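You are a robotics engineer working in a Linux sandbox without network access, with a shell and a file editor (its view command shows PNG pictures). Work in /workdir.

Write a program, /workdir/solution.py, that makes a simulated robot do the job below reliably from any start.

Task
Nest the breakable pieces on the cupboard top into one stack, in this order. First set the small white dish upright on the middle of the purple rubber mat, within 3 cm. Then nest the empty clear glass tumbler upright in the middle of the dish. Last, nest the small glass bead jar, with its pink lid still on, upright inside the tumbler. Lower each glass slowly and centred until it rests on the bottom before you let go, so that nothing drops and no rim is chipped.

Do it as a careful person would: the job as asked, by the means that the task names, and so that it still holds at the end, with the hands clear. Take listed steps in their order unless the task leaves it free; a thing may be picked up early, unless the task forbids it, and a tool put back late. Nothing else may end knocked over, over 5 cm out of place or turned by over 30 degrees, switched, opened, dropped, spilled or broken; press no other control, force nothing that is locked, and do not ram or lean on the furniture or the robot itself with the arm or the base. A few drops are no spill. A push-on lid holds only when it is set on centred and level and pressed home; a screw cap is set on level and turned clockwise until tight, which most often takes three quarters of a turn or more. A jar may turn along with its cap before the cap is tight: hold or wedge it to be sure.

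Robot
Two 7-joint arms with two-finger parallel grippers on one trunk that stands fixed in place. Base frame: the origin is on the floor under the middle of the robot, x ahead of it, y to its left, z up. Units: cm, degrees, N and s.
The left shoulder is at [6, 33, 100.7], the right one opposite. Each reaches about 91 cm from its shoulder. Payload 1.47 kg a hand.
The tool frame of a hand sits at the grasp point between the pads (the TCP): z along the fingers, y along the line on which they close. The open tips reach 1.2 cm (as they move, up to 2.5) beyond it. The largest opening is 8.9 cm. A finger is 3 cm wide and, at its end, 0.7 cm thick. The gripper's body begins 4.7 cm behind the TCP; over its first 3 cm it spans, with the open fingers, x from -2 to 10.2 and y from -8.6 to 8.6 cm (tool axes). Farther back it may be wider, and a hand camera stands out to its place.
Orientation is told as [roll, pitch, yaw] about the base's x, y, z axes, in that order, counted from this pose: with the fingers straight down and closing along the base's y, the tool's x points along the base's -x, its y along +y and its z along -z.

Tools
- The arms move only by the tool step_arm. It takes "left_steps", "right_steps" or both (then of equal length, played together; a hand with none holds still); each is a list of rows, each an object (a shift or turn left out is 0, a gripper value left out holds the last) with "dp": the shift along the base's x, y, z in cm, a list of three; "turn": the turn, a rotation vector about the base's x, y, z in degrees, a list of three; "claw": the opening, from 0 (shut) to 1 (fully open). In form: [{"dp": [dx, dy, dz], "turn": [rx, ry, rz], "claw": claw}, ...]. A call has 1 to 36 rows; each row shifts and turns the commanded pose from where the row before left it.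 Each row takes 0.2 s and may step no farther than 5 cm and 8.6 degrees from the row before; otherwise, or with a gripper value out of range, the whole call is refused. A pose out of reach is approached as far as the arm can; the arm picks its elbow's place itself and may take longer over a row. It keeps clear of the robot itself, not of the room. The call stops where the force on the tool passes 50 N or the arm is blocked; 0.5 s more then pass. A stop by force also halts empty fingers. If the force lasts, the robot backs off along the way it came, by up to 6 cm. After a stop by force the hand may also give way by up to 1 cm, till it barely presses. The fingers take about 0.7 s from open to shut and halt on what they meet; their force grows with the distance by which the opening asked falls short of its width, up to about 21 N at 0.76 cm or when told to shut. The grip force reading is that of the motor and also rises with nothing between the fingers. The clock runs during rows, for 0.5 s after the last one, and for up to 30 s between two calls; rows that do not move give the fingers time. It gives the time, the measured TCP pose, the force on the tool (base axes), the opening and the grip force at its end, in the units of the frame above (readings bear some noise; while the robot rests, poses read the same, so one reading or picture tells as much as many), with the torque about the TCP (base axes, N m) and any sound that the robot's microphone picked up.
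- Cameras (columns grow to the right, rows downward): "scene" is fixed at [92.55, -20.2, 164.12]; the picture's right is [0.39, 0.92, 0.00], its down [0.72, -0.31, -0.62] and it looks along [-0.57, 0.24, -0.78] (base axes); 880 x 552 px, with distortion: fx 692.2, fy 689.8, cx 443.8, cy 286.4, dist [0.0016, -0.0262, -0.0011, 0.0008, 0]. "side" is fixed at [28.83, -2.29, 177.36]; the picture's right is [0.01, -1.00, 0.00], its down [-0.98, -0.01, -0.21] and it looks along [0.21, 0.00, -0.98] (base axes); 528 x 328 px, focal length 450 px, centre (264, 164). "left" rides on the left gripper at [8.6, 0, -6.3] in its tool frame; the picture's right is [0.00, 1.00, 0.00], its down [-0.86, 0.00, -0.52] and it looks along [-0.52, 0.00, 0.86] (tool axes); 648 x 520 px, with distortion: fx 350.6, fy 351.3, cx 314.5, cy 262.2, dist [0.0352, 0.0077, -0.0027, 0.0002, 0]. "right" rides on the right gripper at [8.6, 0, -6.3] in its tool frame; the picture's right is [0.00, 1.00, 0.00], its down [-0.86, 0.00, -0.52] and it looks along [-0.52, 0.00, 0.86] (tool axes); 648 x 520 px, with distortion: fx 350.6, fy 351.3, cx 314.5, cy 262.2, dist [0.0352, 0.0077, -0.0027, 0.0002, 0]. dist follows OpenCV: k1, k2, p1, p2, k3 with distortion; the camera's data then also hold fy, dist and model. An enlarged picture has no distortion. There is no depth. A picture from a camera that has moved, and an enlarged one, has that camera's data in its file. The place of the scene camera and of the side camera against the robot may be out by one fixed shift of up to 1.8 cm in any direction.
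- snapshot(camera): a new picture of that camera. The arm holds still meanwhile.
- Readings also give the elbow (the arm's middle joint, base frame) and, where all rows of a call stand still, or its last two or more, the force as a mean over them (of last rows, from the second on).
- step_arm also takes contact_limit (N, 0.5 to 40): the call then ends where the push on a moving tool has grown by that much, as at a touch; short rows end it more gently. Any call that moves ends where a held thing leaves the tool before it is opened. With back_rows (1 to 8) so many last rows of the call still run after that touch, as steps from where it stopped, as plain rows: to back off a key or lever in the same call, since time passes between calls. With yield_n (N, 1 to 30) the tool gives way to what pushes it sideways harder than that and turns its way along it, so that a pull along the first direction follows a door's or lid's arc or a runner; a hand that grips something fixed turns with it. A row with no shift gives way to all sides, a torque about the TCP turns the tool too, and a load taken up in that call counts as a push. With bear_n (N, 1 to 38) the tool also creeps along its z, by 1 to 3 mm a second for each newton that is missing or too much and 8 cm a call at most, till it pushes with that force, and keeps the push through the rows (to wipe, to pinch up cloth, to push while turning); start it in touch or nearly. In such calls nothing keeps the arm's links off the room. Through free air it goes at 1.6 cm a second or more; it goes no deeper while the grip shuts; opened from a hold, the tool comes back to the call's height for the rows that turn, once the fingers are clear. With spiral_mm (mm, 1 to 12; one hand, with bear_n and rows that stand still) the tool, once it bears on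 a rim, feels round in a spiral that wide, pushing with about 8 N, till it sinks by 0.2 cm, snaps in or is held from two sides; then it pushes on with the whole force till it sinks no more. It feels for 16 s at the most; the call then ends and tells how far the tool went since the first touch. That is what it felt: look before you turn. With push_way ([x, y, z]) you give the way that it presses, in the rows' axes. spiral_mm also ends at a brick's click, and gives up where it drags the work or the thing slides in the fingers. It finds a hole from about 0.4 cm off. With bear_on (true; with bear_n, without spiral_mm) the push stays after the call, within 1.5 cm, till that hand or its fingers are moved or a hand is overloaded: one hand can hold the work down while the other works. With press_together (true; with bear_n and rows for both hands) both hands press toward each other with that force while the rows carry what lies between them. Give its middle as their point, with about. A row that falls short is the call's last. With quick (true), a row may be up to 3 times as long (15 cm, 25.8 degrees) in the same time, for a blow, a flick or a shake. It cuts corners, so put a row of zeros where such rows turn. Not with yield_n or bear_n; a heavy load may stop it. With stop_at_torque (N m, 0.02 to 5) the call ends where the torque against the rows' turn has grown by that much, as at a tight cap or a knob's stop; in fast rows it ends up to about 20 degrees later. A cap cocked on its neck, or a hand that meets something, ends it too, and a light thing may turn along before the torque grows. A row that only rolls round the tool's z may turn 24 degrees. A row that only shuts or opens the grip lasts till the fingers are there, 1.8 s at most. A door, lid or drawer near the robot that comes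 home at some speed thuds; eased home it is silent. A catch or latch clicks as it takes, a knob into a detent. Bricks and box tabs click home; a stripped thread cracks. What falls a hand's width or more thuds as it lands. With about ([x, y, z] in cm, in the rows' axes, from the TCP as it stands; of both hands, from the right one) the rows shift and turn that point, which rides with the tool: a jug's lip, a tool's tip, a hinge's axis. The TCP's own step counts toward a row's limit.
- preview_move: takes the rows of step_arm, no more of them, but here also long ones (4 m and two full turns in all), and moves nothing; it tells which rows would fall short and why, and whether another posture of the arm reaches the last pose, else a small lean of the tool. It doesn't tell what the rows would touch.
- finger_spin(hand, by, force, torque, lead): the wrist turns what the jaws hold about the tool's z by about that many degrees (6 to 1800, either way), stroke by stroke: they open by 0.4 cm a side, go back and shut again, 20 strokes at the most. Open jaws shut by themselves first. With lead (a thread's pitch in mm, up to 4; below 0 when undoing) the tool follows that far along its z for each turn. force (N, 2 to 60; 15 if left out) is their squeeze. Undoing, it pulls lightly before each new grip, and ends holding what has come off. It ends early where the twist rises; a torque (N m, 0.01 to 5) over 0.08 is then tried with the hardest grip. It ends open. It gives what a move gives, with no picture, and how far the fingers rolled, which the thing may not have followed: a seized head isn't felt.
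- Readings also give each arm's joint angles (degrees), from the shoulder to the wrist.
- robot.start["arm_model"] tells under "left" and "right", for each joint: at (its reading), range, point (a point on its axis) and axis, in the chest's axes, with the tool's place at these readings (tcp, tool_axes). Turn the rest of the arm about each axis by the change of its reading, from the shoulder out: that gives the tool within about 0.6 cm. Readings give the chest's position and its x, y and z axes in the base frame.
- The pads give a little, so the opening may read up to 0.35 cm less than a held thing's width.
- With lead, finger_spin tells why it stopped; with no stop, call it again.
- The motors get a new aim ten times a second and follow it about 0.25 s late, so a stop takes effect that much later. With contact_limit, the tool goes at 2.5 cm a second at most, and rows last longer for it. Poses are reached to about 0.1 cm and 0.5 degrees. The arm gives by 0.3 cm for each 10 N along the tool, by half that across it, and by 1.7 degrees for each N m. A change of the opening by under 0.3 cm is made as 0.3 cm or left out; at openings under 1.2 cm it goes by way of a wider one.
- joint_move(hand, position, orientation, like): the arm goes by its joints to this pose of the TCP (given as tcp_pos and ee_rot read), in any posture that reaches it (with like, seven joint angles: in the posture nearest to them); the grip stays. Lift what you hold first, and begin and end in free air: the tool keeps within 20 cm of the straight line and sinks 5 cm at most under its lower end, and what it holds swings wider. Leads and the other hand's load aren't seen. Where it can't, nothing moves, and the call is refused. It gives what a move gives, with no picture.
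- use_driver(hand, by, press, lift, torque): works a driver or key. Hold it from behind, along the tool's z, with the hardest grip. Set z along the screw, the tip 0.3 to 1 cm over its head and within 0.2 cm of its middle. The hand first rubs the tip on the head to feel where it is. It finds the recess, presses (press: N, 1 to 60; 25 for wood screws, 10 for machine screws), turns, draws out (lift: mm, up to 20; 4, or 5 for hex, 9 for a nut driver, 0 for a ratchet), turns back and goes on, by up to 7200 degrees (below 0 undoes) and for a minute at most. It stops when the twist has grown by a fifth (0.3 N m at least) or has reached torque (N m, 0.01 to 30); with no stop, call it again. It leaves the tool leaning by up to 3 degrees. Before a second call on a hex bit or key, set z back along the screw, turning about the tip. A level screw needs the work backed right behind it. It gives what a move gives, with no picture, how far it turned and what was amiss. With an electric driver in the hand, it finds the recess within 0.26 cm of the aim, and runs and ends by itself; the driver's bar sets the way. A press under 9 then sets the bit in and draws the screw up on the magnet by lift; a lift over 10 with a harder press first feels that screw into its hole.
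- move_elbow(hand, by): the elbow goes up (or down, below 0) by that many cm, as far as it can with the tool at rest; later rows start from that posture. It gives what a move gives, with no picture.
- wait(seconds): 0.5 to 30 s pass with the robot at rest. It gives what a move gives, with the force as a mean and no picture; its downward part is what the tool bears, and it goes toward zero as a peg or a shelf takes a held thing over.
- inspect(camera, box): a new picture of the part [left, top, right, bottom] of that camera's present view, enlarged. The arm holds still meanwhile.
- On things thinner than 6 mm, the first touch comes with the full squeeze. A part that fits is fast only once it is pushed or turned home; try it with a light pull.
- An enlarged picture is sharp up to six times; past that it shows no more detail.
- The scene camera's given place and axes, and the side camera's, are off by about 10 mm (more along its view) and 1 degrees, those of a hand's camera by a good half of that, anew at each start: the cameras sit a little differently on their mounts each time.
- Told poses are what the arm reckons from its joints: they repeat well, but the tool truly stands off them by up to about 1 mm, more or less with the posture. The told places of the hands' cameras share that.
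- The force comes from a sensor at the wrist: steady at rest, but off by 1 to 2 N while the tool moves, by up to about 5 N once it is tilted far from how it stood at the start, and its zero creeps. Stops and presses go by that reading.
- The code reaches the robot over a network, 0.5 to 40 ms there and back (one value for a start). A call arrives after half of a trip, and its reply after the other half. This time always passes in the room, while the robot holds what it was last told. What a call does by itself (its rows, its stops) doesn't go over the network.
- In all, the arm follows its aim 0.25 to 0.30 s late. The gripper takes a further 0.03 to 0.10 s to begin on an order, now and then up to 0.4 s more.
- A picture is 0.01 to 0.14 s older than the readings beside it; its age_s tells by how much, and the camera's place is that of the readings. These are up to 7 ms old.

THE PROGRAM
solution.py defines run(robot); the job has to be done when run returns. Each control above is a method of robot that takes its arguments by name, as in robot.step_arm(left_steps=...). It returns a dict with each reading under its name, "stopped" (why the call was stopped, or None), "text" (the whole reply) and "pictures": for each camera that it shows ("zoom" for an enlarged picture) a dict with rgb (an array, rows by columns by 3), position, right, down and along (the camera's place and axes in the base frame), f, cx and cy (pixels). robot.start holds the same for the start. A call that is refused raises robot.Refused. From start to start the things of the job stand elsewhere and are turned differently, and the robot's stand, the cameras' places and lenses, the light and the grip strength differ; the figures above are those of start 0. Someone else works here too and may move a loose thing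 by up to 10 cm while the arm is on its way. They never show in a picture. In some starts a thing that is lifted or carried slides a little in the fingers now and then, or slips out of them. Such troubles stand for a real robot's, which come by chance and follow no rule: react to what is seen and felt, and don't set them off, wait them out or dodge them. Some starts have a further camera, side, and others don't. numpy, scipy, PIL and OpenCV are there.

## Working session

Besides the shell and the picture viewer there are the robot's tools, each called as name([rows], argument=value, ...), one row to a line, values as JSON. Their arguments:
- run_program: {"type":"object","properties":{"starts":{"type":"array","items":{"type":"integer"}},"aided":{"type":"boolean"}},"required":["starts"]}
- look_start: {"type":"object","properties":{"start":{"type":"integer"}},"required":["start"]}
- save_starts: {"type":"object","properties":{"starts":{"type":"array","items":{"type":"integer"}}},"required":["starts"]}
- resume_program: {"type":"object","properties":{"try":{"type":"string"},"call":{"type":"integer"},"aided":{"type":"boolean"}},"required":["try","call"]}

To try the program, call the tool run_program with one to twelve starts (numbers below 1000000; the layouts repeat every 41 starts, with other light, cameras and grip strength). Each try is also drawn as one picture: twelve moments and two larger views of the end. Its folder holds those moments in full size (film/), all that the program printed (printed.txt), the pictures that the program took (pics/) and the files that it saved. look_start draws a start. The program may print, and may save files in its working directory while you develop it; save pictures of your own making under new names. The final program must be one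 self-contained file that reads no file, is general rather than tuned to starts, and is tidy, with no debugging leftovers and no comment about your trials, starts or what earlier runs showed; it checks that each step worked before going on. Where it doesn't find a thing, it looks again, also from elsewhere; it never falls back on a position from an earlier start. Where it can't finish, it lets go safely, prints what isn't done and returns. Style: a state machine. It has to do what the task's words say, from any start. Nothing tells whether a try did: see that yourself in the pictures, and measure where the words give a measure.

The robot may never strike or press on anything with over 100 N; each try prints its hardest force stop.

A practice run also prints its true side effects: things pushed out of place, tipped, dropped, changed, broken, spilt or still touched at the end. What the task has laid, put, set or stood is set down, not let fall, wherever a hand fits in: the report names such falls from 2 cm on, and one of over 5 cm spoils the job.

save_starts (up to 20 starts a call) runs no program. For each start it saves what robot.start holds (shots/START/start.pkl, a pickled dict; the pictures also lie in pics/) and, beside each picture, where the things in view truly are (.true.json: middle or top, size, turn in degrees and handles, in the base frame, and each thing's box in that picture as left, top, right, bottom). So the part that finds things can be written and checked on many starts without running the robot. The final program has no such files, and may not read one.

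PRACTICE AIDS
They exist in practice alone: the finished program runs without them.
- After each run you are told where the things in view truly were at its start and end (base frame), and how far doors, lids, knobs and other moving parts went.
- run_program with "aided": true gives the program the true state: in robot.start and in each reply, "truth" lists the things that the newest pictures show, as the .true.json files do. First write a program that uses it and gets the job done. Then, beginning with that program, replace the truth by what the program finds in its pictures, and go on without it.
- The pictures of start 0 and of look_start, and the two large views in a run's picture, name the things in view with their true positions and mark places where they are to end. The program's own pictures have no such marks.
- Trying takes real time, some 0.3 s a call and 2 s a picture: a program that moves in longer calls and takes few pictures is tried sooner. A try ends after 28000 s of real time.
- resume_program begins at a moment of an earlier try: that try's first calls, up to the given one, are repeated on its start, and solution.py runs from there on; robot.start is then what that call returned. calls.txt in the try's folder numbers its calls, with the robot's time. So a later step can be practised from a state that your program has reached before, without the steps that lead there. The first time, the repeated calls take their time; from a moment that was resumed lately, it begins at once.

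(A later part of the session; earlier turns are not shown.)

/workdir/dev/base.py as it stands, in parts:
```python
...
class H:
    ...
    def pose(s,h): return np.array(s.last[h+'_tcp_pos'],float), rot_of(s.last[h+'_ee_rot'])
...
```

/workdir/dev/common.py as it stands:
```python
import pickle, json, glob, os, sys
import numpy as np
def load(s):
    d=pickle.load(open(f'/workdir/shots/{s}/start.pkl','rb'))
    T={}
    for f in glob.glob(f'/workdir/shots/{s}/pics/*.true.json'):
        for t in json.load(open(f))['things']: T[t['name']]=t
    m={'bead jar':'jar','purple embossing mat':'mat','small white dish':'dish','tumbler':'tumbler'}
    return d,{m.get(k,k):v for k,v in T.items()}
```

```bash
cd /workdir/runs/006_start32; head -95 printed.txt | cut -c1-260 | sed -e "s/, 'bead jar lid.*//" | grep -v "^left_\|^chest"; python3 -c "
import cv2,numpy as np
n=['d1','d2','d4','d5','t1','t3','t4','t5','j1','j3','j5','j7']
ims=[cv2.resize(cv2.imread(x+'.png'),(486,390),interpolation=cv2.INTER_AREA) for x in n]
cv2.imwrite('/workdir/dev/m.png',np.vstack([np.hstack(ims[i:i+4]) for i in (0,4,8)]))"
```

```text
start {'dish': ([63.6, -24.1, 83.8], 0, [82.0, 85.6]), 'tumbler': ([63.1, 18.0, 86.6], 0, [82.0, 91.2]), 'jar': ([62.7, -3.0, 86.6], 0, [82.0, 91.3])
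clock: 3.6
right_tcp_pos: [42.01, -33.03, 111.99]
right_ee_rot: [-0.1, 19.9, 179.9]
right_force: [0.5, -0.3, 0.4]
right_ft_torque: [0.03, 0.08, 0.02]
right_width: 8.89
right_finger_force: 0.1
right_joint angles: [0.3, -38.7, -0.3, 132.1, -0.2, 66.7, 0.1]
right_elbow: [-8.18, -33.11, 126.91]
[22.6, -45.2, 1.1, 135.5, -0.3, 69.9, 3.4] 7.1
go right [ 58.6 -24.1 100. ] -> [ 58.62 -24.03 100.05] rot err 0.35 None [0.2, -0.3, 0.9] 8.89 [4.4, -4.8, 5.3, 125.8, -0.1, 34.1, 1.3] 8.7 []
x {'dish': ([63.6, -24.1, 83.8], 0, [82.0, 85.6]), 'tumbler': ([63.1, 18.0, 86.6], 0, [82.0, 91.2]), 'jar': ([62.7, -3.0, 86.6], 0, [82.0, 91.3])
go right [ 56.26 -25.23  91.71] -> [ 56.17 -25.24  91.6 ] rot err 0.33 None [0.0, -0.3, 0.0] 3.08 [0.5, -0.6, 8.4, 133.9, -0.6, 26.8, 90.5] 11.7 []
go right [ 58.29 -24.92  86.07] -> [ 58.38 -24.86  86.09] rot err 0.38 None [-0.1, 0.0, 0.6] 3.08 [1.1, 9.6, 7.6, 132.2, -3.6, 18.0, 92.5] 14.8 []
  wait [-0.1, 0.0, 0.6] [0.0, 0.01, 0.01] 3.08 0.1 [58.36, -24.86, 86.1]
claw 0 0.66 27.3 [0.9, -0.2, 1.6] [0.02, -0.09, -0.04] None
  wait [0.8, -0.5, 2.1] [0.07, -0.14, -0.03] 0.66 27.8 [58.38, -24.87, 86.16]
gripped {'dish': ([63.6, -24.0, 83.9], 1, [81.9, 85.8]), 'tumbler': ([63.1, 18.0, 86.6], 0, [82.0, 91.2]), 'jar': ([62.7, -3.0, 86.6], 0, [82.0, 91.3])
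go right [ 58.29 -24.92  89.07] -> [ 58.27 -24.97  88.98] rot err 0.25 None [0.2, 0.0, -1.0] 0.66 [0.7, 6.1, 8.0, 130.8, -1.9, 23.3, 91.2] 20.0 []
  wait [0.3, 0.1, -1.2] [-0.03, 0.1, 0.0] 0.66 27.9 [58.27, -24.98, 88.94]
lifted {'dish': ([63.5, -24.1, 86.5], 2, [84.4, 88.6]), 'tumbler': ([63.1, 18.0, 86.6], 0, [82.0, 91.2]), 'jar': ([62.7, -3.0, 86.6], 0, [82.0, 91.3])
go right [ 58.29 -24.92  98.07] -> [ 58.22 -24.89  98.08] rot err 0.32 None [0.1, -0.1, -1.1] 0.66 [0.7, -2.1, 8.0, 123.8, 0.4, 38.6, 89.7] 22.8 []
go right [41.44  3.16 98.17] -> [41.46  3.14 98.18] rot err 0.36 None [0.4, -0.5, -0.5] 0.66 [19.0, -7.4, 25.9, 128.9, 5.5, 37.6, 86.2] 25.6 []
go right [41.44  3.16 87.17] -> [41.45  3.14 87.14] rot err 0.23 None [-0.4, -0.4, -0.6] 0.66 [18.9, 4.9, 26.2, 136.7, -5.5, 18.8, 94.1] 27.4 []
  wait [-0.1, -0.3, -0.6] [-0.03, 0.06, 0.01] 0.66 28.2 [41.44, 3.14, 87.17]
above {'dish': ([45.1, 7.0, 84.8], 2, [82.7, 86.8]), 'tumbler': ([63.1, 18.0, 86.6], 0, [82.0, 91.2]), 'jar': ([62.7, -3.0, 86.6], 0, [82.0, 91.3])
go right [41.44  3.16 85.57] -> [41.54  3.16 86.4 ] rot err 0.43 stopped in row 12 (right hand): the force on the tool changed by as much as was asked; the commanded pose now lies on the row's line, as far along as the tool got [0.4, -0.2, 0.6] 0.66 [19.0, 6.1
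  wait [0.4, -0.4, 0.5] [0.06, 0.05, 0.03] 0.66 27.8 [41.54, 3.16, 86.4]
down {'dish': ([45.2, 7.0, 84.0], 2, [82.0, 86.1]), 'tumbler': ([63.1, 18.0, 86.6], 0, [82.0, 91.2]), 'jar': ([62.7, -3.0, 86.6], 0, [82.0, 91.3])
claw 0.35 3.12 0.1 [0.4, -0.4, 0.8] [0.02, 0.09, 0.03] None
  wait [0.5, -0.6, 0.7] [0.06, 0.09, 0.04] 3.12 0.0 [41.55, 3.17, 86.41]
open {'dish': ([45.2, 7.0, 83.9], 0, [82.1, 85.8]), 'tumbler': ([63.1, 18.0, 86.6], 0, [82.0, 91.2]), 'jar': ([62.7, -3.0, 86.6], 0, [82.0, 91.3])
go right [39.53  1.21 93.69] -> [39.39  1.16 93.64] rot err 0.36 None [0.0, -0.1, 0.7] 3.12 [19.2, -9.2, 26.4, 138.6, 7.7, 29.5, 84.6] 36.2 []
go right [ 42 -33 112] -> [ 42.06 -33.08 112.07] rot err 0.19 None [0.6, 0.0, 0.6] 8.89 [15.5, -39.4, -10.5, 131.7, -9.7, 67.5, 8.2] 38.6 []
x {'dish': ([45.2, 7.0, 83.9], 0, [82.1, 85.8]), 'tumbler': ([63.1, 18.0, 86.6], 0, [82.0, 91.2]), 'jar': ([62.7, -3.0, 86.6], 0, [82.0, 91.3])
go left [ 58.1  18.  105. ] -> [ 58.13  17.94 104.93] rot err 0.41 None [0.3, -0.2, 0.6] 8.89 [18.6, -5.3, -2.2, 118.1, -1.3, 42.6, 2.3] 40.4 []
x {'dish': ([45.2, 7.0, 83.9], 0, [82.1, 85.8]), 'tumbler': ([63.1, 18.0, 86.6], 0, [82.0, 91.2]), 'jar': ([62.7, -3.0, 86.6], 0, [82.0, 91.3])
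go left [63.1 18.  95.3] -> [63.   18.03 95.39] rot err 0.42 None [0.2, -0.1, 0.6] 8.89 [17.4, 23.6, -3.2, 88.2, 1.3, 68.0, 29.2] 42.1 []
go left [63.1 18.  89.3] -> [63.1  18.06 89.1 ] rot err 0.42 None [0.2, -0.4, -0.3] 8.89 [17.3, 27.1, -3.1, 93.1, 1.3, 60.0, 29.1] 45.5 []
  wait [0.1, -0.4, 0.3] [0.07, 0.01, -0.01] 8.89 0.1 [63.13, 18.05, 89.18]
claw 0.75 7.88 28.0 [0.6, -0.6, 0.6] [-0.02, 0.06, -0.01] None
  wait [0.5, -0.9, 0.8] [0.0, 0.01, 0.0] 7.88 27.7 [63.14, 18.03, 89.2]
gripped {'dish': ([45.2, 7.0, 83.9], 0, [82.1, 85.8]), 'tumbler': ([63.1, 18.0, 86.6], 0, [82.0, 91.2]), 'jar': ([62.7, -3.0, 86.6], 0, [82.0, 91.3])
go left [63.1 18.  95.3] -> [63.16 18.08 95.36] rot err 0.14 None [0.2, -0.3, -2.8] 7.88 [17.1, 24.1, -3.1, 87.3, 1.2, 68.6, 29.1] 52.2 []
  wait [0.3, -0.2, -3.0] [0.01, 0.04, 0.0] 7.88 28.2 [63.15, 18.08, 95.32]
lifted {'dish': ([45.2, 7.0, 83.9], 0, [82.1, 85.8]), 'tumbler': ([63.2, 18.1, 92.7], 0, [88.1, 97.3]), 'jar': ([62.7, -3.0, 86.6], 0, [82.0, 91.3])
go left [45.15  6.98 95.3 ] -> [45.18  6.98 95.32] rot err 0.28 None [0.2, -0.1, -2.3] 7.88 [28.7, 0.9, 4.8, 118.2, 0.2, 60.8, 48.7] 55.8 []
go left [45.15  6.98 91.1 ] -> [45.1   6.91 91.12] rot err 0.22 None [0.6, -0.2, -2.3] 7.88 [28.8, 3.7, 5.0, 122.3, -0.7, 54.1, 49.5] 57.4 []
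  wait [0.3, -0.1, -2.4] [0.0, 0.05, 0.02] 7.88 28.4 [45.12, 6.92, 91.14]
above {'dish': ([45.2, 7.0, 83.9], 0, [82.1, 85.8]), 'tumbler': ([45.1, 6.9, 88.5], 0, [83.9, 93.1]), 'jar': ([62.7, -3.0, 86.6], 0, [82.0, 91.3])
go left [45.15  6.98 89.3 ] -> [45.15  6.95 90.52] rot err 0.28 stopped in row 8 (left hand): the force on the tool changed by as much as was asked; the commanded pose now lies on the row's line, as far along as the tool got [0.1, 0.1, -2.2] 7.88 [28.8, 4.2, 5
  wait [0.3, 0.0, -2.4] [0.0, 0.04, 0.01] 7.88 27.7 [45.16, 6.93, 90.53]
down {'dish': ([45.2, 7.0, 83.9], 0, [82.1, 85.8]), 'tumbler': ([45.2, 6.9, 87.9], 0, [83.3, 92.5]), 'jar': ([62.7, -3.0, 86.6], 0, [82.0, 91.3])
claw 1 8.89 0.0 [0.2, 0.0, 0.3] [0.0, 0.02, 0.0] None
  wait [0.3, -0.2, 0.2] [0.03, 0.04, 0.0] 8.89 0.1 [45.16, 6.93, 90.53]
open {'dish': ([45.2, 7.0, 83.9], 0, [82.1, 85.8]), 'tumbler': ([45.2, 7.0, 87.9], 1, [83.2, 92.6]), 'jar': ([62.7, -3.0, 86.6], 0, [82.0, 91.3])
go left [45.15  6.98 97.3 ] -> [45.12  7.   97.38] rot err 0.22 None [0.2, -0.2, 0.2] 8.89 [28.5, -0.2, 5.3, 116.1, -0.2, 64.0, 49.1] 66.1 []
go left [ 36  20 112] -> [ 35.95  20.09 111.92] rot err 0.22 None [0.2, -0.1, 0.0] 8.89 [30.5, -45.8, -4.0, 135.9, -5.4, 69.9, 8.3] 68.1 []
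x {'dish': ([45.2, 7.0, 83.9], 0, [82.1, 85.8]), 'tumbler': ([45.2, 7.0, 87.9], 1, [83.2, 92.6]), 'jar': ([62.7, -3.0, 86.6], 0, [82.0, 91.3])
go right [ 57.7  -6.  105. ] -> [ 57.74  -6.05 104.95] rot err 0.14 None [0.2, -0.4, 0.5] 8.89 [28.9, 2.2, -1.5, 109.8, 0.5, 43.1, -0.6] 70.5 []
x {'dish': ([45.2, 7.0, 83.9], 0, [82.1, 85.8]), 'tumbler': ([45.2, 7.0, 87.9], 1, [83.2, 92.6]), 'jar': ([62.7, -3.0, 86.6], 0, [82.0, 91.3])
go right [62.7  -3.   96.55] -> [62.69 -3.03 96.83] rot err 0.38 None [0.5, 0.0, 0.2] 7.1 [28.3, 35.5, -0.7, 67.2, 0.5, 77.0, -0.5] 72.7 []
go right [62.7  -3.   92.55] -> [62.68 -3.02 92.34] rot err 0.36 None [0.2, -0.1, 0.1] 7.1 [28.4, 36.7, -0.7, 72.6, 0.4, 70.9, 0.1] 76.0 []
  wait [0.1, 0.0, 0.0] [0.0, 0.02, 0.0] 7.1 0.0 [62.68, -3.02, 92.34]
claw 0.4 5.03 27.5 [0.2, 0.2, 0.3] [-0.03, 0.03, 0.0] None
  wait [0.3, 0.0, 0.4] [0.0, 0.04, 0.0] 5.03 28.5 [62.68, -3.02, 92.35]
gripped {'dish': ([45.2, 7.0, 83.9], 0, [82.1, 85.8]), 'tumbler': ([45.2, 7.0, 87.9], 1, [83.2, 92.6]), 'jar': ([62.7, -3.0, 86.6], 0, [82.0, 91.3])
go right [ 62.7   -3.   104.55] -> [ 62.66  -3.04 104.49] rot err 0.25 None [0.1, 0.2, -1.1] 5.03 [28.0, 39.5, -0.3, 48.0, 0.1, 92.7, -0.2] 82.4 []
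  wait [0.3, 0.0, -0.9] [0.0, 0.04, 0.0] 5.03 28.2 [62.67, -3.04, 104.54]
lifted {'dish': ([45.2, 7.0, 83.9], 0, [82.1, 85.8]), 'tumbler': ([45.2, 7.0, 87.9], 1, [83.2, 92.6]), 'jar': ([62.7, -3.0, 98.8], 0, [94.2, 103.5])
go right [ 45.17   6.96 104.55] -> [ 45.17   6.96 104.53] rot err 0.25 None [0.5, 0.1, -1.2] 5.03 [41.6, 16.4, 5.0, 83.3, -1.7, 80.3, 18.7] 85.7 []
go right [45.17  6.96 95.55] -> [45.16  7.01 95.53] rot err 0.15 None [0.2, 0.2, -0.7] 5.03 [41.1, 17.8, 5.3, 96.1, -1.9, 66.1, 18.9] 89.9 []
  wait [0.2, 0.1, -0.8] [-0.01, 0.03, 0.0] 5.03 28.2 [45.15, 7.01, 95.51]
above {'dish': ([45.2, 7.0, 83.9], 0, [82.1, 85.8]), 'tumbler': ([45.2, 7.0, 87.9], 1, [83.2, 92.6]), 'jar': ([45.1, 7.1, 89.8], 0, [85.1, 94.5])
go right [45.17  6.96 93.55] -> [45.17  7.03 94.87] rot err 0.43 stopped in row 11 (right hand): the force on the tool changed by as much as was asked; the commanded pose now lies on the row's line, as far along as the tool got [0.3, -0.2, 0.6] 5.03 [41.2, 18.
  wait [0.4, 0.0, 0.4] [-0.04, 0.02, 0.0] 5.03 28.2 [45.2, 6.98, 94.88]
down {'dish': ([45.2, 7.0, 83.9], 0, [82.1, 85.8]), 'tumbler': ([45.2, 6.9, 87.9], 1, [83.3, 92.6]), 'jar': ([45.2, 7.1, 89.2], 0, [84.5, 93.8])
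claw 0.8 7.18 0.0 [0.3, 0.1, 0.1] [-0.01, 0.06, 0.0] None
  wait [0.1, 0.3, 0.2] [-0.04, 0.03, 0.0] 7.18 0.1 [45.2, 6.97, 94.89]
open {'dish': ([45.2, 7.0, 83.9], 0, [82.1, 85.8]), 'tumbler': ([45.2, 7.0, 87.9], 1, [83.2, 92.6]), 'jar': ([45.1, 7.1, 89.1], 1, [84.4, 93.8])
go right [ 45.17   6.96 104.55] -> [ 45.16   6.97 104.52] rot err 0.31 None [0.1, -0.1, 0.2] 7.18 [40.9, 16.3, 5.8, 83.5, -1.9, 80.1, 18.8] 99.6 []
go right [ 42 -33 112] -> [ 41.95 -33.01 112.08] rot err 0.53 None [0.2, 0.5, 0.0] 8.85 [20.8, -40.5, -14.2, 131.7, -12.5, 68.1, 11.2] 102.3 []
end {'dish': ([45.2, 7.0, 83.9], 0, [82.1, 85.8]), 'tumbler': ([45.2, 7.0, 87.9], 1, [83.2, 92.6]), 'jar': ([45.1, 7.1, 89.1], 1, [84.4, 93.8])
```

View /workdir/dev/m.png

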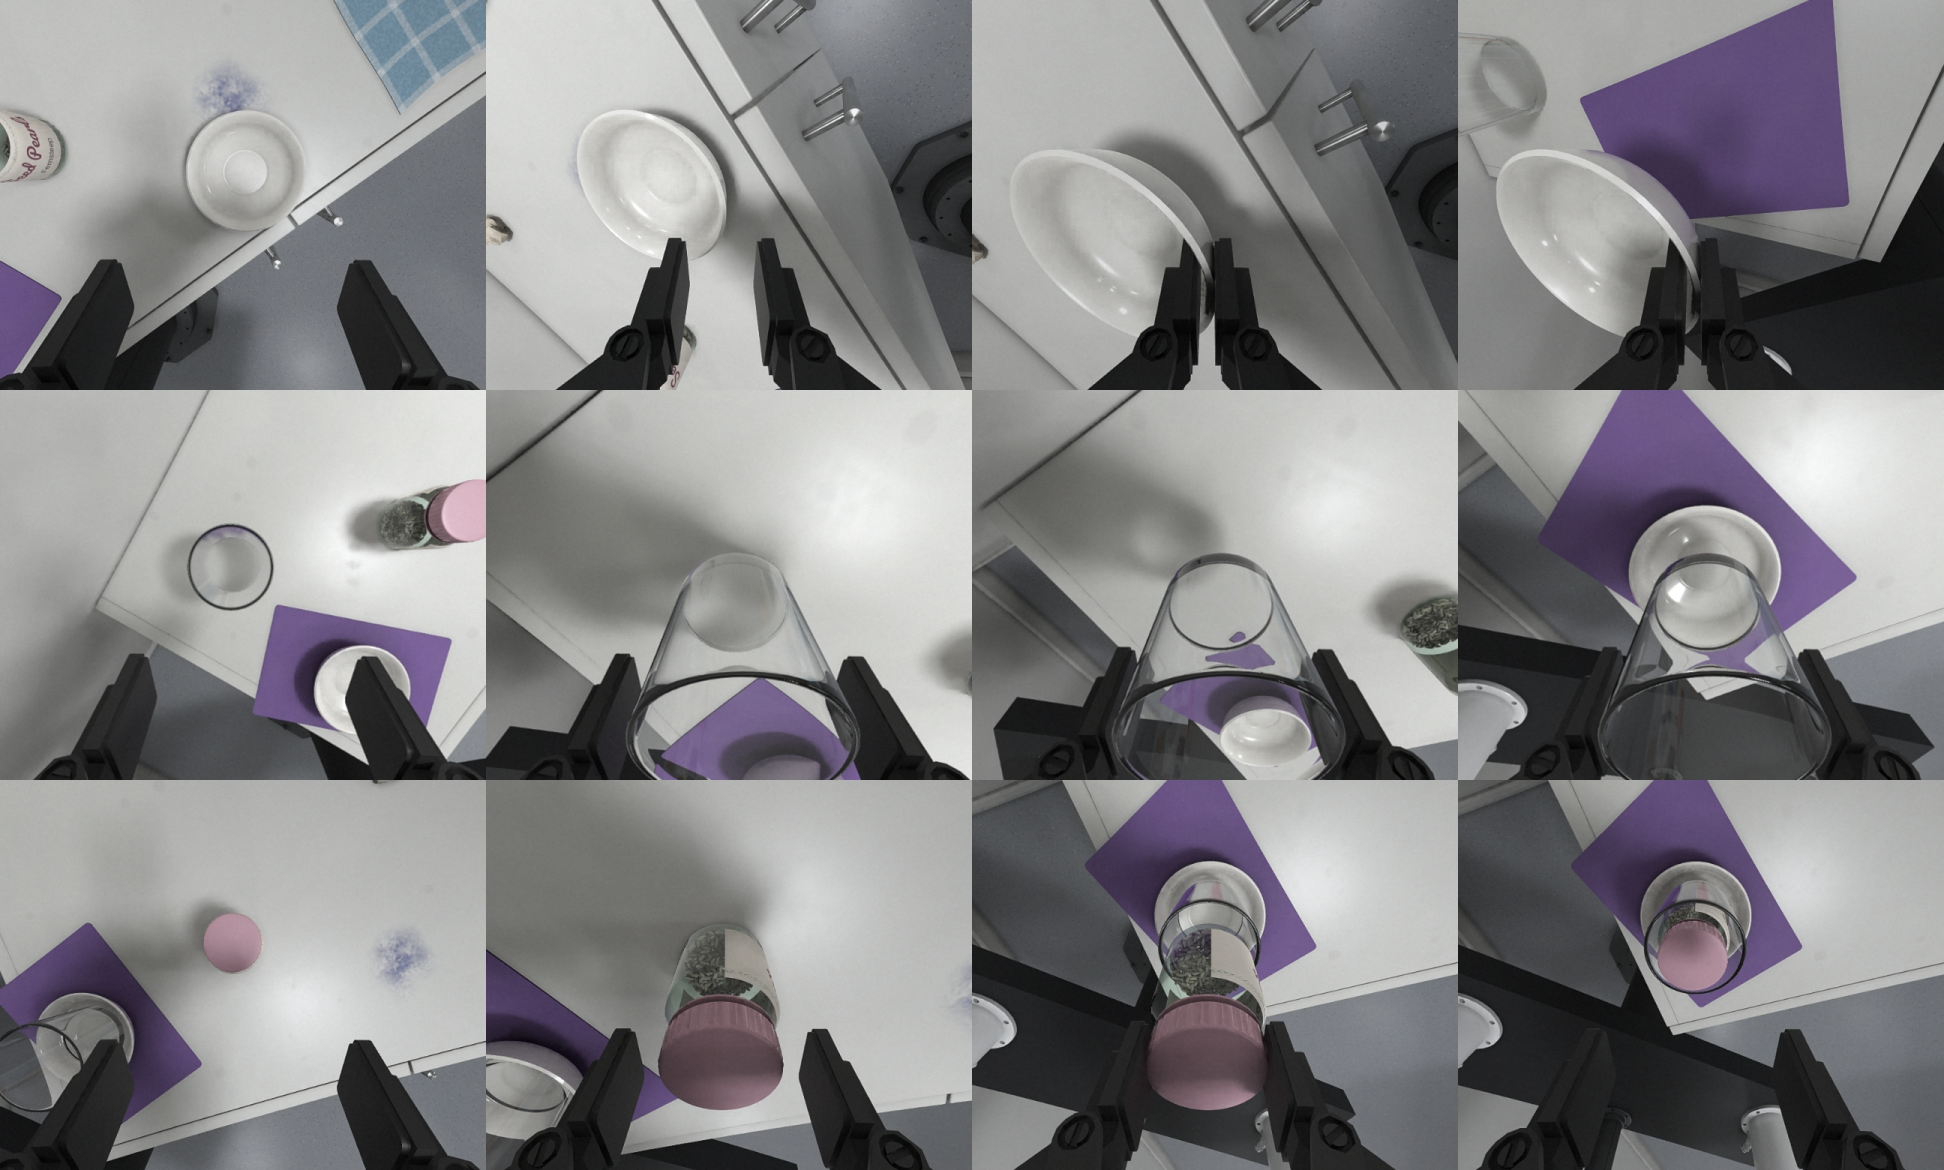

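```bash
mkdir -p /workdir/dev/src; cd /workdir/dev/src; cat > a_head.py <<'E'
"""Nest a dish, a tumbler and a bead jar into one stack on the purple mat.

A state machine (class Job) drives the work.  The hand cameras are first
calibrated on the mat.  Each piece is then found by its round rim, taken with a
grasp that is planned for reach and clearance, checked in the fingers, centred
over what lies below it and lowered until its weight has left the hand.
Lengths are in cm, angles in degrees unless a name says otherwise.
"""
from dataclasses import dataclass, replace
from functools import cached_property
from itertools import product

import cv2
import numpy as np
from scipy import ndimage
from scipy.optimize import least_squares
from scipy.spatial.transform import Rotation

UP = np.array([0.0, 0.0, 1.0])
TOOL_DOWN = np.diag([-1.0, 1.0, -1.0])

CUPBOARD_HEIGHT = 82.0
CUPBOARD_DEPTH = 50.0
MAT_HALF = np.array([11.3, 7.6])
MAT_HEIGHT = CUPBOARD_HEIGHT + 0.15


@dataclass(frozen=True)
class Kind:
    """Shape of a round, upright thing."""
    name: str
    radius: float        # at its widest
    height: float
    ring: float          # radius of the circle that shows at its top
    floor: float = 0.0   # how far above its foot the next piece rests in it
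    weight: float = 0.0  # N
    grip: float = 0.0    # opening of the fingers that hold it
    gape: float = 0.0    # opening of the fingers that go round it


DISH = Kind("dish", 5.45, 3.6, 5.35, floor=1.15, weight=1.5, grip=0.66, gape=3.0)
TUMBLER = Kind("tumbler", 4.0, 9.2, 3.8, floor=1.2, weight=2.9, grip=7.88, gape=8.89)
JAR = Kind("jar", 3.0, 9.6, 2.5, weight=1.3, grip=5.03, gape=7.0)
BOTTLE = Kind("bottle", 3.6, 21.8, 1.5)
PIECES = (DISH, TUMBLER, JAR)


# ---------------------------------------------------------------- geometry

def unit(vector):
    return vector / np.linalg.norm(vector, axis=-1, keepdims=True)


def turn(rotation_vector):
    """Rotation matrices from rotation vectors in radians."""
    return Rotation.from_rotvec(rotation_vector).as_matrix()


def turn_between(first, second):
    """Rotation vectors in radians that take the first axes to the second."""
    return Rotation.from_matrix(second @ np.swapaxes(first, -1, -2)).as_rotvec()


def heading(angle):
    """Level unit vectors at the given angles from the base's x."""
    angle = np.radians(angle)
    return np.stack([np.cos(angle), np.sin(angle), np.zeros_like(angle)], axis=-1)


def bearing(vector):
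    return np.degrees(np.arctan2(vector[..., 1], vector[..., 0]))


def tool_axes(azimuth, lean, roll=0.0):
    """Fingers that lean from straight down toward an azimuth; at roll 0 the camera rides on top."""
    angles = np.stack(np.broadcast_arrays(azimuth, np.negative(lean), np.add(roll, 180.0)), axis=-1)
    return Rotation.from_euler("ZYZ", angles, degrees=True).as_matrix() @ TOOL_DOWN


def combinations(*values):
    """One array for each list of values, together running through all combinations."""
    return np.array(list(product(*values)), dtype=float).T


def ring_spokes(axis, count):
    """Evenly spaced unit vectors at right angles to an axis."""
    first = unit(np.cross(axis, np.eye(3)[np.argmin(np.abs(axis))]))
    angles = np.linspace(0.0, 2 * np.pi, count, endpoint=False)[:, None]
    return np.cos(angles) * first + np.sin(angles) * np.cross(axis, first)


@dataclass
class Thing:
    """A round thing, placed by the middle of its top and its upward axis."""
    kind: Kind
    top: np.ndarray
    axis: np.ndarray

    @property
    def foot(self):
        return self.top - self.kind.height * self.axis

    @property
    def tilt(self):
        return np.degrees(np.arccos(np.clip(self.axis[2], -1.0, 1.0)))

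    def moved(self, position, axes):
        """The thing, given in a frame, as seen from where that frame has this pose."""
        return Thing(self.kind, position + axes @ self.top, axes @ self.axis)

    def within(self, position, axes):
        """The thing in the frame that has this pose."""
        return Thing(self.kind, (self.top - position) @ axes, self.axis @ axes)


def standing(kind, place, height):
    """An upright thing whose foot is at this place and height."""
    return Thing(kind, np.array([place[0], place[1], height + kind.height]), UP)


E
cat > b_view.py <<'E'
# ---------------------------------------------------------------- pictures

class View:
    """A picture with its camera; mount corrects the camera's told turn and place."""

    def __init__(self, picture, mount=np.zeros(6)):
        self.picture = picture
        told = Rotation.from_matrix(np.array([picture[k] for k in ("right", "down", "along")]).T).as_matrix()
        self.axes = told @ turn(mount[:3])
        self.position = np.asarray(picture["position"], float) + told @ mount[3:]
        self.focal = np.array([picture["f"], picture.get("fy", picture["f"])], float)
        self.centre = np.array([picture["cx"], picture["cy"]], float) - 0.5
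        self.dist = np.asarray(picture.get("dist", np.zeros(5)), float)
        self.size = np.array(picture["rgb"].shape[1::-1])

    def project(self, points):
        """Pixels of points; points that are out of sight land far outside the picture."""
        local = (points - self.position) @ self.axes
        depth = np.maximum(local[..., 2], 1e-3)
        x, y = local[..., 0] / depth, local[..., 1] / depth
        k1, k2, p1, p2, k3 = self.dist
        r2 = np.minimum(x * x + y * y, 2.0)
        gain = 1 + r2 * (k1 + r2 * (k2 + r2 * k3))
        bent = np.stack([x * gain + 2 * p1 * x * y + p2 * (r2 + 2 * x * x),
                         y * gain + 2 * p2 * x * y + p1 * (r2 + 2 * y * y)], axis=-1)
        return np.where(r2[..., None] < 2.0, bent * self.focal + self.centre, -1e3)

    def inside(self, pixels, border=3):
        return np.all((pixels >= border) & (pixels < self.size - 1 - border), axis=-1)

    def local_rays(self, pixels):
        """Rays through pixels, in the camera's own axes."""
        bent = ((pixels - self.centre) / self.focal).reshape(-1, 1, 2)
        flat = cv2.undistortPoints(bent, np.eye(3), self.dist).reshape(-1, 2)
        return np.column_stack([flat, np.ones(len(flat))])

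    def on_level(self, local_rays, height):
        """Where rays meet a level plane."""
        rays = local_rays @ self.axes.T
        return self.position + rays * ((height - self.position[2]) / np.minimum(rays[:, 2:], -1e-3))

    def sample(self, image, points):
        """Values of an image at a 2-D array of points, and which of them are in the picture."""
        pixels = self.project(points).astype(np.float32)
        return cv2.remap(image, pixels, None, cv2.INTER_LINEAR, borderMode=cv2.BORDER_REPLICATE), self.inside(pixels)

    def pixel_size(self, point):
        return np.linalg.norm(point - self.position) / self.focal[0]

    @cached_property
    def logs(self):
        """Logarithms of the colour channels, counted from the picture's white."""
        logs = np.log(cv2.GaussianBlur(self.picture["rgb"].astype(np.float32), (0, 0), 0.7) + 8.0)
        coarse = logs[::4, ::4].reshape(-1, 3)
        level = coarse.mean(axis=1)
        bright = coarse[(level >= np.percentile(level, 60)) & (np.ptp(coarse, axis=1) < 0.35)]
        return logs - np.median(bright if len(bright) else coarse, axis=0)

    @cached_property
    def shade(self):
        return self.logs.mean(axis=2)

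    @cached_property
    def tints(self):
        """Red and blue against green."""
        logs = cv2.GaussianBlur(self.logs, (0, 0), 0.8)
        return logs[..., 0] - logs[..., 1], logs[..., 2] - logs[..., 1]

    @cached_property
    def purple(self):
        red, blue = self.tints
        return (red > 0.14) & (blue > 0.3) & (blue > red + 0.03) & (self.shade > -2.0)

    @cached_property
    def pink(self):
        """From 0 to 1, how well each pixel matches the jar's lid."""
        red, blue = self.tints
        hue = np.clip((red - blue - 0.04) / 0.08, 0, 1) * np.clip((blue + 0.06) / 0.06, 0, 1)
        return (np.clip((red - 0.08) / 0.16, 0, 1) * hue * (red < 0.8) * (self.shade > -1.9)).astype(np.float32)

    @cached_property
    def yellow(self):
        """From 0 to 1, how well each pixel matches the bottle's cap."""
        red, blue = self.tints
        return (np.clip((-blue - 0.3) / 0.4, 0, 1) * (red > 0.0) * (red < 0.45)).astype(np.float32)


def level_grid(centre, half, cell, height):
    """Points of a level square, indexed by x and y."""
    steps = np.arange(-half, half + cell / 2, cell)
    return np.stack(np.broadcast_arrays(centre[0] + steps[:, None], centre[1] + steps[None, :], height), axis=-1)


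# ---------------------------------------------------------------- the mat and the cameras' mounts

def mat_outline(view):
    """Rays, in the camera's axes, to the mat's edge where it lies against the bright cupboard."""
    mask = cv2.morphologyEx(view.purple.astype(np.uint8), cv2.MORPH_OPEN, np.ones((5, 5), np.uint8))
    contours = cv2.findContours(mask, cv2.RETR_EXTERNAL, cv2.CHAIN_APPROX_NONE)[0]
    contour = max(contours, key=cv2.contourArea, default=None)
    if contour is None or cv2.contourArea(contour) * view.pixel_size(view.position * [1, 1, 0] + MAT_HEIGHT * UP) ** 2 < 25:
        return np.zeros((0, 3))
    pixels = contour[:, 0].astype(float)
    along = unit(np.roll(pixels, -4, axis=0) - np.roll(pixels, 4, axis=0) + 1e-6)
    outward = np.column_stack([-along[:, 1], along[:, 0]])
    steps = np.arange(-5.0, 5.1, 0.5)
    probes = (pixels[:, None] + steps[None, :, None] * outward[:, None]).astype(np.float32)
    green = cv2.remap(np.exp(view.logs[..., 1]), probes, None, cv2.INTER_LINEAR)
    low, high = green[:, :3].mean(axis=1), green[:, -3:].mean(axis=1)
    share = np.clip((green - low[:, None]) / np.maximum(high - low, 1e-3)[:, None], -0.3, 1.3)
    crossing = np.argmax(share > 0.5, axis=1).clip(1)
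    before, after = share[np.arange(len(share)), crossing - 1], share[np.arange(len(share)), crossing]
    offset = steps[crossing] - 0.5 * (after - 0.5) / np.maximum(after - before, 1e-3)
    good = (high > 1.6 * low) & (np.abs(offset) < 3) & view.inside(pixels, 7)
    edge = (pixels + offset[:, None] * outward)[good]
    return view.local_rays(edge[::max(1, len(edge) // 150)]) if len(edge) >= 40 else np.zeros((0, 3))


def mat_distance(points, mat):
    """Signed distance of points from the edge of the mat, which is [x, y, turn]."""
    axes = heading(np.array([mat[2], mat[2] + 90.0]))[:, :2]
    return np.max(np.abs((points[..., :2] - mat[:2]) @ axes.T) - MAT_HALF, axis=-1)


def find_mat(view):
    """The mat as [x, y, turn], or None unless enough of its outline shows to fix its middle."""
    rays = mat_outline(view)
    if not len(rays):
        return None
    points = view.on_level(rays, MAT_HEIGHT)[:, :2]
    (x, y), _, angle = cv2.minAreaRect(points.astype(np.float32))
    fits = [least_squares(lambda mat: mat_distance(points, mat), [x, y, angle + quarter], loss="cauchy", f_scale=0.3)
            for quarter in (0.0, 90.0)]
    mat = min(fits, key=lambda fit: fit.cost).x
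    near = points[np.abs(mat_distance(points, mat)) < 0.7] - mat[:2]
    sides = near @ heading(np.array([mat[2], mat[2] + 90.0]))[:, :2].T
    seen = [np.sum(sign * sides[:, k] > MAT_HALF[k] - 0.7) >= 10 for k in (0, 1) for sign in (-1, 1)]
    return mat if sum(seen) >= 3 and len(near) > 0.6 * len(points) else None


def fit_mount(pictures, mat):
    """The mount that makes one hand camera's pictures agree on the mat, and their worst misfit."""
    outlines = [(picture, mat_outline(View(picture))) for picture in pictures]
    outlines = [(picture, rays) for picture, rays in outlines if len(rays)]
    spread = np.array([0.012] * 3 + [0.7] * 3)

    def misfits(values):
        return [mat_distance(View(picture, values[:6]).on_level(rays, MAT_HEIGHT), values[6:]) for picture, rays in outlines]

    values = np.concatenate([np.zeros(6), mat])
    for scale in (1.0, 0.25, 0.08):
        values = least_squares(lambda v: np.concatenate(misfits(v) + [0.3 * scale * v[:6] / spread]), values,
                               x_scale=np.append(spread, [1, 1, 3]), loss="cauchy", f_scale=scale).x
    return values[:6], values[6:], max(np.median(np.abs(misfit)) for misfit in misfits(values))


# ---------------------------------------------------------------- the cupboard and the wall

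EDGE_CELL = 0.3


def level_edges(view, centre):
    """Places and normal directions of the edges in a picture, laid onto the cupboard top."""
    grid = level_grid(centre, 75.0, EDGE_CELL, CUPBOARD_HEIGHT)
    shade, seen = view.sample(view.shade, grid)
    usable = ndimage.binary_erosion(seen & ~view.sample(view.purple.astype(np.uint8), grid)[0].astype(bool), iterations=3)
    lit = ndimage.maximum_filter(shade, 7) > -0.6
    slopes = [ndimage.gaussian_filter(shade, 1.0, order=order) for order in ((0, 1), (1, 0))]
    edges = cv2.Canny(*[np.clip(2000 * slope, -3e4, 3e4).astype(np.int16) for slope in slopes], 8, 20, L2gradient=True)
    keep = (edges > 0) & usable & lit
    return grid[keep], np.degrees(np.arctan2(slopes[0][keep], slopes[1][keep]))


def line_lengths(edges, angle, offsets, width):
    """How long a stretch of edge lies along each line with this normal and these offsets."""
    points, normals = edges
    points = points[np.abs((normals - angle + 90) % 180 - 90) < 12]
    along = np.round(points @ heading(angle + 90.0) / 1.5).astype(int)
    across = np.round((points @ heading(angle) - offsets[0]) / (offsets[1] - offsets[0])).astype(int)
    keep = (across >= 0) & (across < len(offsets))
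    hits = np.zeros((len(offsets), 301), bool)
    hits[across[keep], along[keep].clip(-150, 150) + 150] = True
    return 1.5 * ndimage.maximum_filter1d(hits, width, axis=0).sum(axis=1)


def find_wall(views, mat, shoulders):
    """The wall behind the cupboard as (direction of its normal, offset), by the cupboard's outline."""
    edges = [level_edges(view, mat) for view in views]
    offsets = np.arange(-60.0, 60.1, 0.5)
    depth = round(CUPBOARD_DEPTH / 0.5)
    middle = np.append(mat[:2], 0.0)
    lengths = {}
    for angle in range(180):
        each = [line_lengths((points - middle, normals), float(angle), offsets, 2) for points, normals in edges]
        lengths[angle] = sum(ndimage.maximum_filter1d(np.clip(length - 12.0, 0, 35), 9) for length in each)
        lengths[angle + 180] = lengths[angle][::-1]
    best = (0.0, None)
    for angle, length in lengths.items():
        normal = heading(float(angle))
        nearest = max(np.max((shoulders - middle) @ normal) + 10.0, 5.0)
        allowed = (offsets[depth:] > nearest) & (offsets[depth:] < CUPBOARD_DEPTH - 3.0)
        score = allowed * np.sqrt(length[depth:] * length[:-depth]) + allowed * 0.3 * lengths[(angle + 90) % 360].max()
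        score = ndimage.uniform_filter1d(score, 5)
        if score.max() > best[0]:
            best = (score.max(), (float(angle), offsets[depth:][score.argmax()] + middle @ normal))
    return best[1]


E
cd ..; cat > t_wall.py <<'E'
import sys,time
from common import load
exec(open('src/a_head.py').read()+open('src/b_view.py').read())
np.set_printoptions(precision=1,suppress=True)
ims=[]
for s in range(41):
    d,T=load(s); t0=time.time()
    views={k:View(p) for k,p in d['pictures'].items()}
    mats={k:find_mat(v) for k,v in views.items()}
    m=next(mats[k] for k in('left','right','scene','side') if mats[k] is not None)
    w=find_wall([views[k] for k in('left','right','scene')],m,np.array([[6,33,100],[6,-33,100.]]))
    print(s,[None if x is None else (x[:2]-T['mat']['centre'][:2]) for x in mats.values()],w,'tumbler gap %.1f jar %.1f'%tuple(w[1]-heading(w[0])@T[n]['centre'] for n in('tumbler','jar')),'%.1f'%(time.time()-t0))
    v=views['scene']; im=v.picture['rgb'][:,:,::-1].copy()
    for off in (0,-50):
        P=heading(w[0])*(w[1]+off)+np.arange(-100,100,2.)[:,None]*heading(w[0]+90)+82*UP
        for q in v.project(P): cv2.circle(im,tuple(q.astype(int)),3,(0,0,255),-1)
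    ims.append(cv2.resize(im,(280,176),interpolation=cv2.INTER_AREA))
ims.append(ims[0]*0)
cv2.imwrite('m.png',np.vstack([np.hstack(ims[i:i+7]) for i in range(0,42,7)]))
E
python3 t_wall.py | sed 's/array//g; s/np.float64//g'
```

```text
0 [([ 3. , -0.1]), ([-0.2, -0.5]), ([-0.7,  0.2]), ([-0.3,  1.4])] (45.0, (66.2403890365568)) tumbler gap 13.1 jar 8.6 0.5
1 [([ 2. , -0.7]), ([ 0.3, -0.9]), ([ 0.9, -0.4]), ([-0.3, -1.3])] (45.0, (75.96448533305085)) tumbler gap 11.4 jar 7.1 0.4
2 [([-2. ,  0.4]), ([ 1., -0.]), ([-0.7, -0.3]), ([-0.6, -0.2])] (45.0, (79.54367453966604)) tumbler gap 10.5 jar 5.6 0.5
3 [([-1.2, -1.4]), ([ 0.6, -0.4]), ([-0.5,  0.4]), ([-0.3, -1.4])] (45.0, (70.16245697596555)) tumbler gap 7.4 jar 28.2 0.4
4 [([3.7, 3.1]), ([-0.3,  0.5]), ([ 0.3, -0.8]), ([0.3, 0. ])] (45.0, (83.00320491280849)) tumbler gap 8.5 jar 41.3 0.4
5 [([-1., -1.]), ([ 0.3, -0.9]), ([-0.2,  1.2]), ([-0.8,  1.3])] (44.0, (75.66537362756003)) tumbler gap 17.1 jar 23.9 0.5
6 [None, ([-0.6, -0.1]), ([ 0.4, -0.3]), ([-1. ,  0.9])] (44.0, (81.03154331707614)) tumbler gap 12.3 jar 24.5 0.4
7 [([-0.1,  0.6]), None, ([-0.3, -0.3]), ([ 0.7, -0.3])] (45.0, (70.17065848122357)) tumbler gap 5.8 jar 11.8 0.4
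8 [([ 0.9, -0.1]), ([1., 1.]), ([-0.2,  0.1]), ([-1. ,  0.6])] (90.0, (50.77512387598483)) tumbler gap 23.9 jar 4.2 0.4
9 [([-0.4,  0.8]), ([-0.1, -0.2]), ([ 0.6, -0.8]), ([-0.2, -0.8])] (45.0, (74.0816653164492)) tumbler gap 11.3 jar 7.1 0.5
10 [([-0.1,  0.7]), ([0.1, 0. ]), ([ 0.6, -0.6]), ([ 1.3, -0.6])] (45.0, (71.02166451290228)) tumbler gap 12.8 jar 25.3 0.4
11 [([0.1, 1.3]), ([1.3, 0. ]), ([-0.5, -0.4]), ([-2.1, -0.5])] (45.0, (80.49604945445466)) tumbler gap 14.5 jar 13.0 0.4
12 [([1.5, 0.9]), ([ 0.1, -0.5]), ([0.4, 0.2]), ([-1.1,  0.5])] (46.0, (70.94171398367673)) tumbler gap 7.5 jar 18.8 0.4
13 [([ 0.6, -1.8]), ([-0.1,  0.3]), ([-0.9, -0.4]), ([ 0.8, -0.3])] (45.0, (78.7502622545373)) tumbler gap 5.6 jar 34.4 0.4
14 [([-0.2, -2.1]), None, ([0.8, 0.1]), ([ 0.5, -0.7])] (45.0, (75.22924816524687)) tumbler gap 9.0 jar 20.9 0.4
15 [([-0.7, -1.9]), ([-0.8, -0.5]), ([-0.4, -0.4]), ([-0.3,  0.4])] (45.0, (73.91516444047599)) tumbler gap 15.2 jar 14.2 0.4
16 [([-1.1,  2.3]), ([0.4, 0. ]), ([ 0.3, -0.5]), ([-1.3,  0.5])] (45.0, (75.24681204267375)) tumbler gap 5.1 jar 24.3 0.4
17 [([0.4, 0.1]), None, ([ 0.8, -0.2]), ([-0.2, -1.7])] (45.0, (80.07986068027894)) tumbler gap 4.1 jar 16.7 0.4
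18 [([2.3, 1.1]), ([ 0.6, -0.3]), ([ 0.4, -0.9]), ([0.3, 0.8])] (45.0, (66.78969214387777)) tumbler gap 9.2 jar 19.5 0.4
19 [([2.5, 3. ]), None, ([-0.3, -0.7]), ([0.4, 0.6])] (45.0, (86.88455888906755)) tumbler gap 15.5 jar 22.2 0.4
20 [([1.1, 1. ]), ([-0.9, -0.3]), ([-0.5,  1.1]), ([ 0.7, -0.8])] (44.0, (76.12792612439202)) tumbler gap 23.5 jar 25.0 0.5
21 [([-0.1, -2.3]), None, ([-0.5, -0.2]), ([0.5, 1.1])] (45.0, (70.12503035560195)) tumbler gap 14.8 jar 3.2 0.4
22 [([0. , 0.9]), ([-0.2, -0. ]), ([ 0.3, -0.6]), ([-0.3,  0.5])] (44.0, (82.38659934283956)) tumbler gap 12.5 jar 12.0 0.4
23 [([-1.8,  1.8]), ([-0.1,  0.6]), ([-0.6,  0.6]), ([-2.4, -0.1])] (45.0, (75.14399269516721)) tumbler gap 16.5 jar 16.5 0.4
24 [([-1.2, -1.5]), None, ([ 0.6, -0.8]), ([0.1, 0. ])] (46.0, (78.24115615018138)) tumbler gap 10.4 jar 14.2 0.5
25 [([ 0.5, -0.9]), ([-0.7,  0.2]), ([0.8, 0.2]), ([-0.7,  0.4])] (43.0, (82.89529450617933)) tumbler gap 14.2 jar 26.0 0.4
26 [([ 0. , -0.9]), ([ 0.5, -0.7]), ([0.2, 1.1]), ([-0.9, -1. ])] (44.0, (80.61286107070596)) tumbler gap 9.5 jar 9.5 0.4
27 [([ 0.1, -2.2]), ([0.4, 0. ]), ([ 0.4, -0.7]), ([-1. ,  0.5])] (45.0, (85.39560115845663)) tumbler gap 18.8 jar 18.0 0.4
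28 [([-0.2,  0.9]), None, ([-0.5, -1. ]), ([-0.4, -1.1])] (45.0, (64.7285361606117)) tumbler gap 6.0 jar 13.3 0.5
29 [([-1. , -3.5]), ([ 0.4, -0.7]), ([-0.2, -1.1]), ([-0.1,  1.5])] (1.0, (69.46096798452149)) tumbler gap 10.7 jar 5.2 0.4
30 [([ 1.2, -0.4]), ([-0. ,  0.7]), ([0.3, 0.4]), ([-1.1, -0.2])] (46.0, (79.99135690998128)) tumbler gap 16.6 jar 17.9 0.5
31 [([ 0.7, -0. ]), ([-0.1,  0.1]), ([ 0.6, -0.3]), ([1. , 1.3])] (46.0, (83.72657655492607)) tumbler gap 14.0 jar 18.1 0.5
32 [([ 0.6, -2.9]), ([0.2, 0.1]), ([0.6, 1.5]), ([-0.4, -0.1])] (45.0, (70.36335633770437)) tumbler gap 13.0 jar 28.1 0.5
33 [([ 0.9, -0. ]), None, ([-0.4, -0.3]), ([-1.4,  1. ])] (46.0, (68.7203021462057)) tumbler gap 6.7 jar 19.9 0.5
34 [([0.7, 1.6]), None, ([ 0.1, -0.3]), ([0.7, 0.2])] (89.0, (56.68037809027652)) tumbler gap 17.4 jar 3.5 0.5
35 [([0.8, 2.3]), None, ([ 1. , -0.9]), ([0.1, 0.3])] (45.0, (81.38543176883934)) tumbler gap 10.4 jar 15.5 0.5
36 [([-0.2,  0.9]), ([-0.9, -0.2]), ([-0.3,  0.3]), ([-0.5, -0.1])] (44.0, (70.18490978279496)) tumbler gap 11.1 jar 12.6 0.5
37 [([ 0.6, -0.6]), ([ 0.2, -0. ]), ([-1. , -0.1]), ([0.1, 0.2])] (46.0, (64.31306721544462)) tumbler gap 14.8 jar 4.0 0.4
38 [([-0.7,  0.1]), ([-1.2, -0.4]), ([-0.5,  0.8]), ([0.7, 0.5])] (45.0, (78.40806872236831)) tumbler gap 26.9 jar 15.7 0.5
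39 [([-0.3,  0.6]), ([ 0.9, -0.4]), ([-0.2,  0.1]), ([0.8, 0.5])] (45.0, (69.52420433943509)) tumbler gap 4.6 jar 10.6 0.5
40 [([-0.2,  0.7]), ([ 0.2, -0.8]), ([ 0.4, -0.2]), ([-0.2,  0.2])] (46.0, (69.04793183611488)) tumbler gap 11.6 jar 7.9 0.4
```

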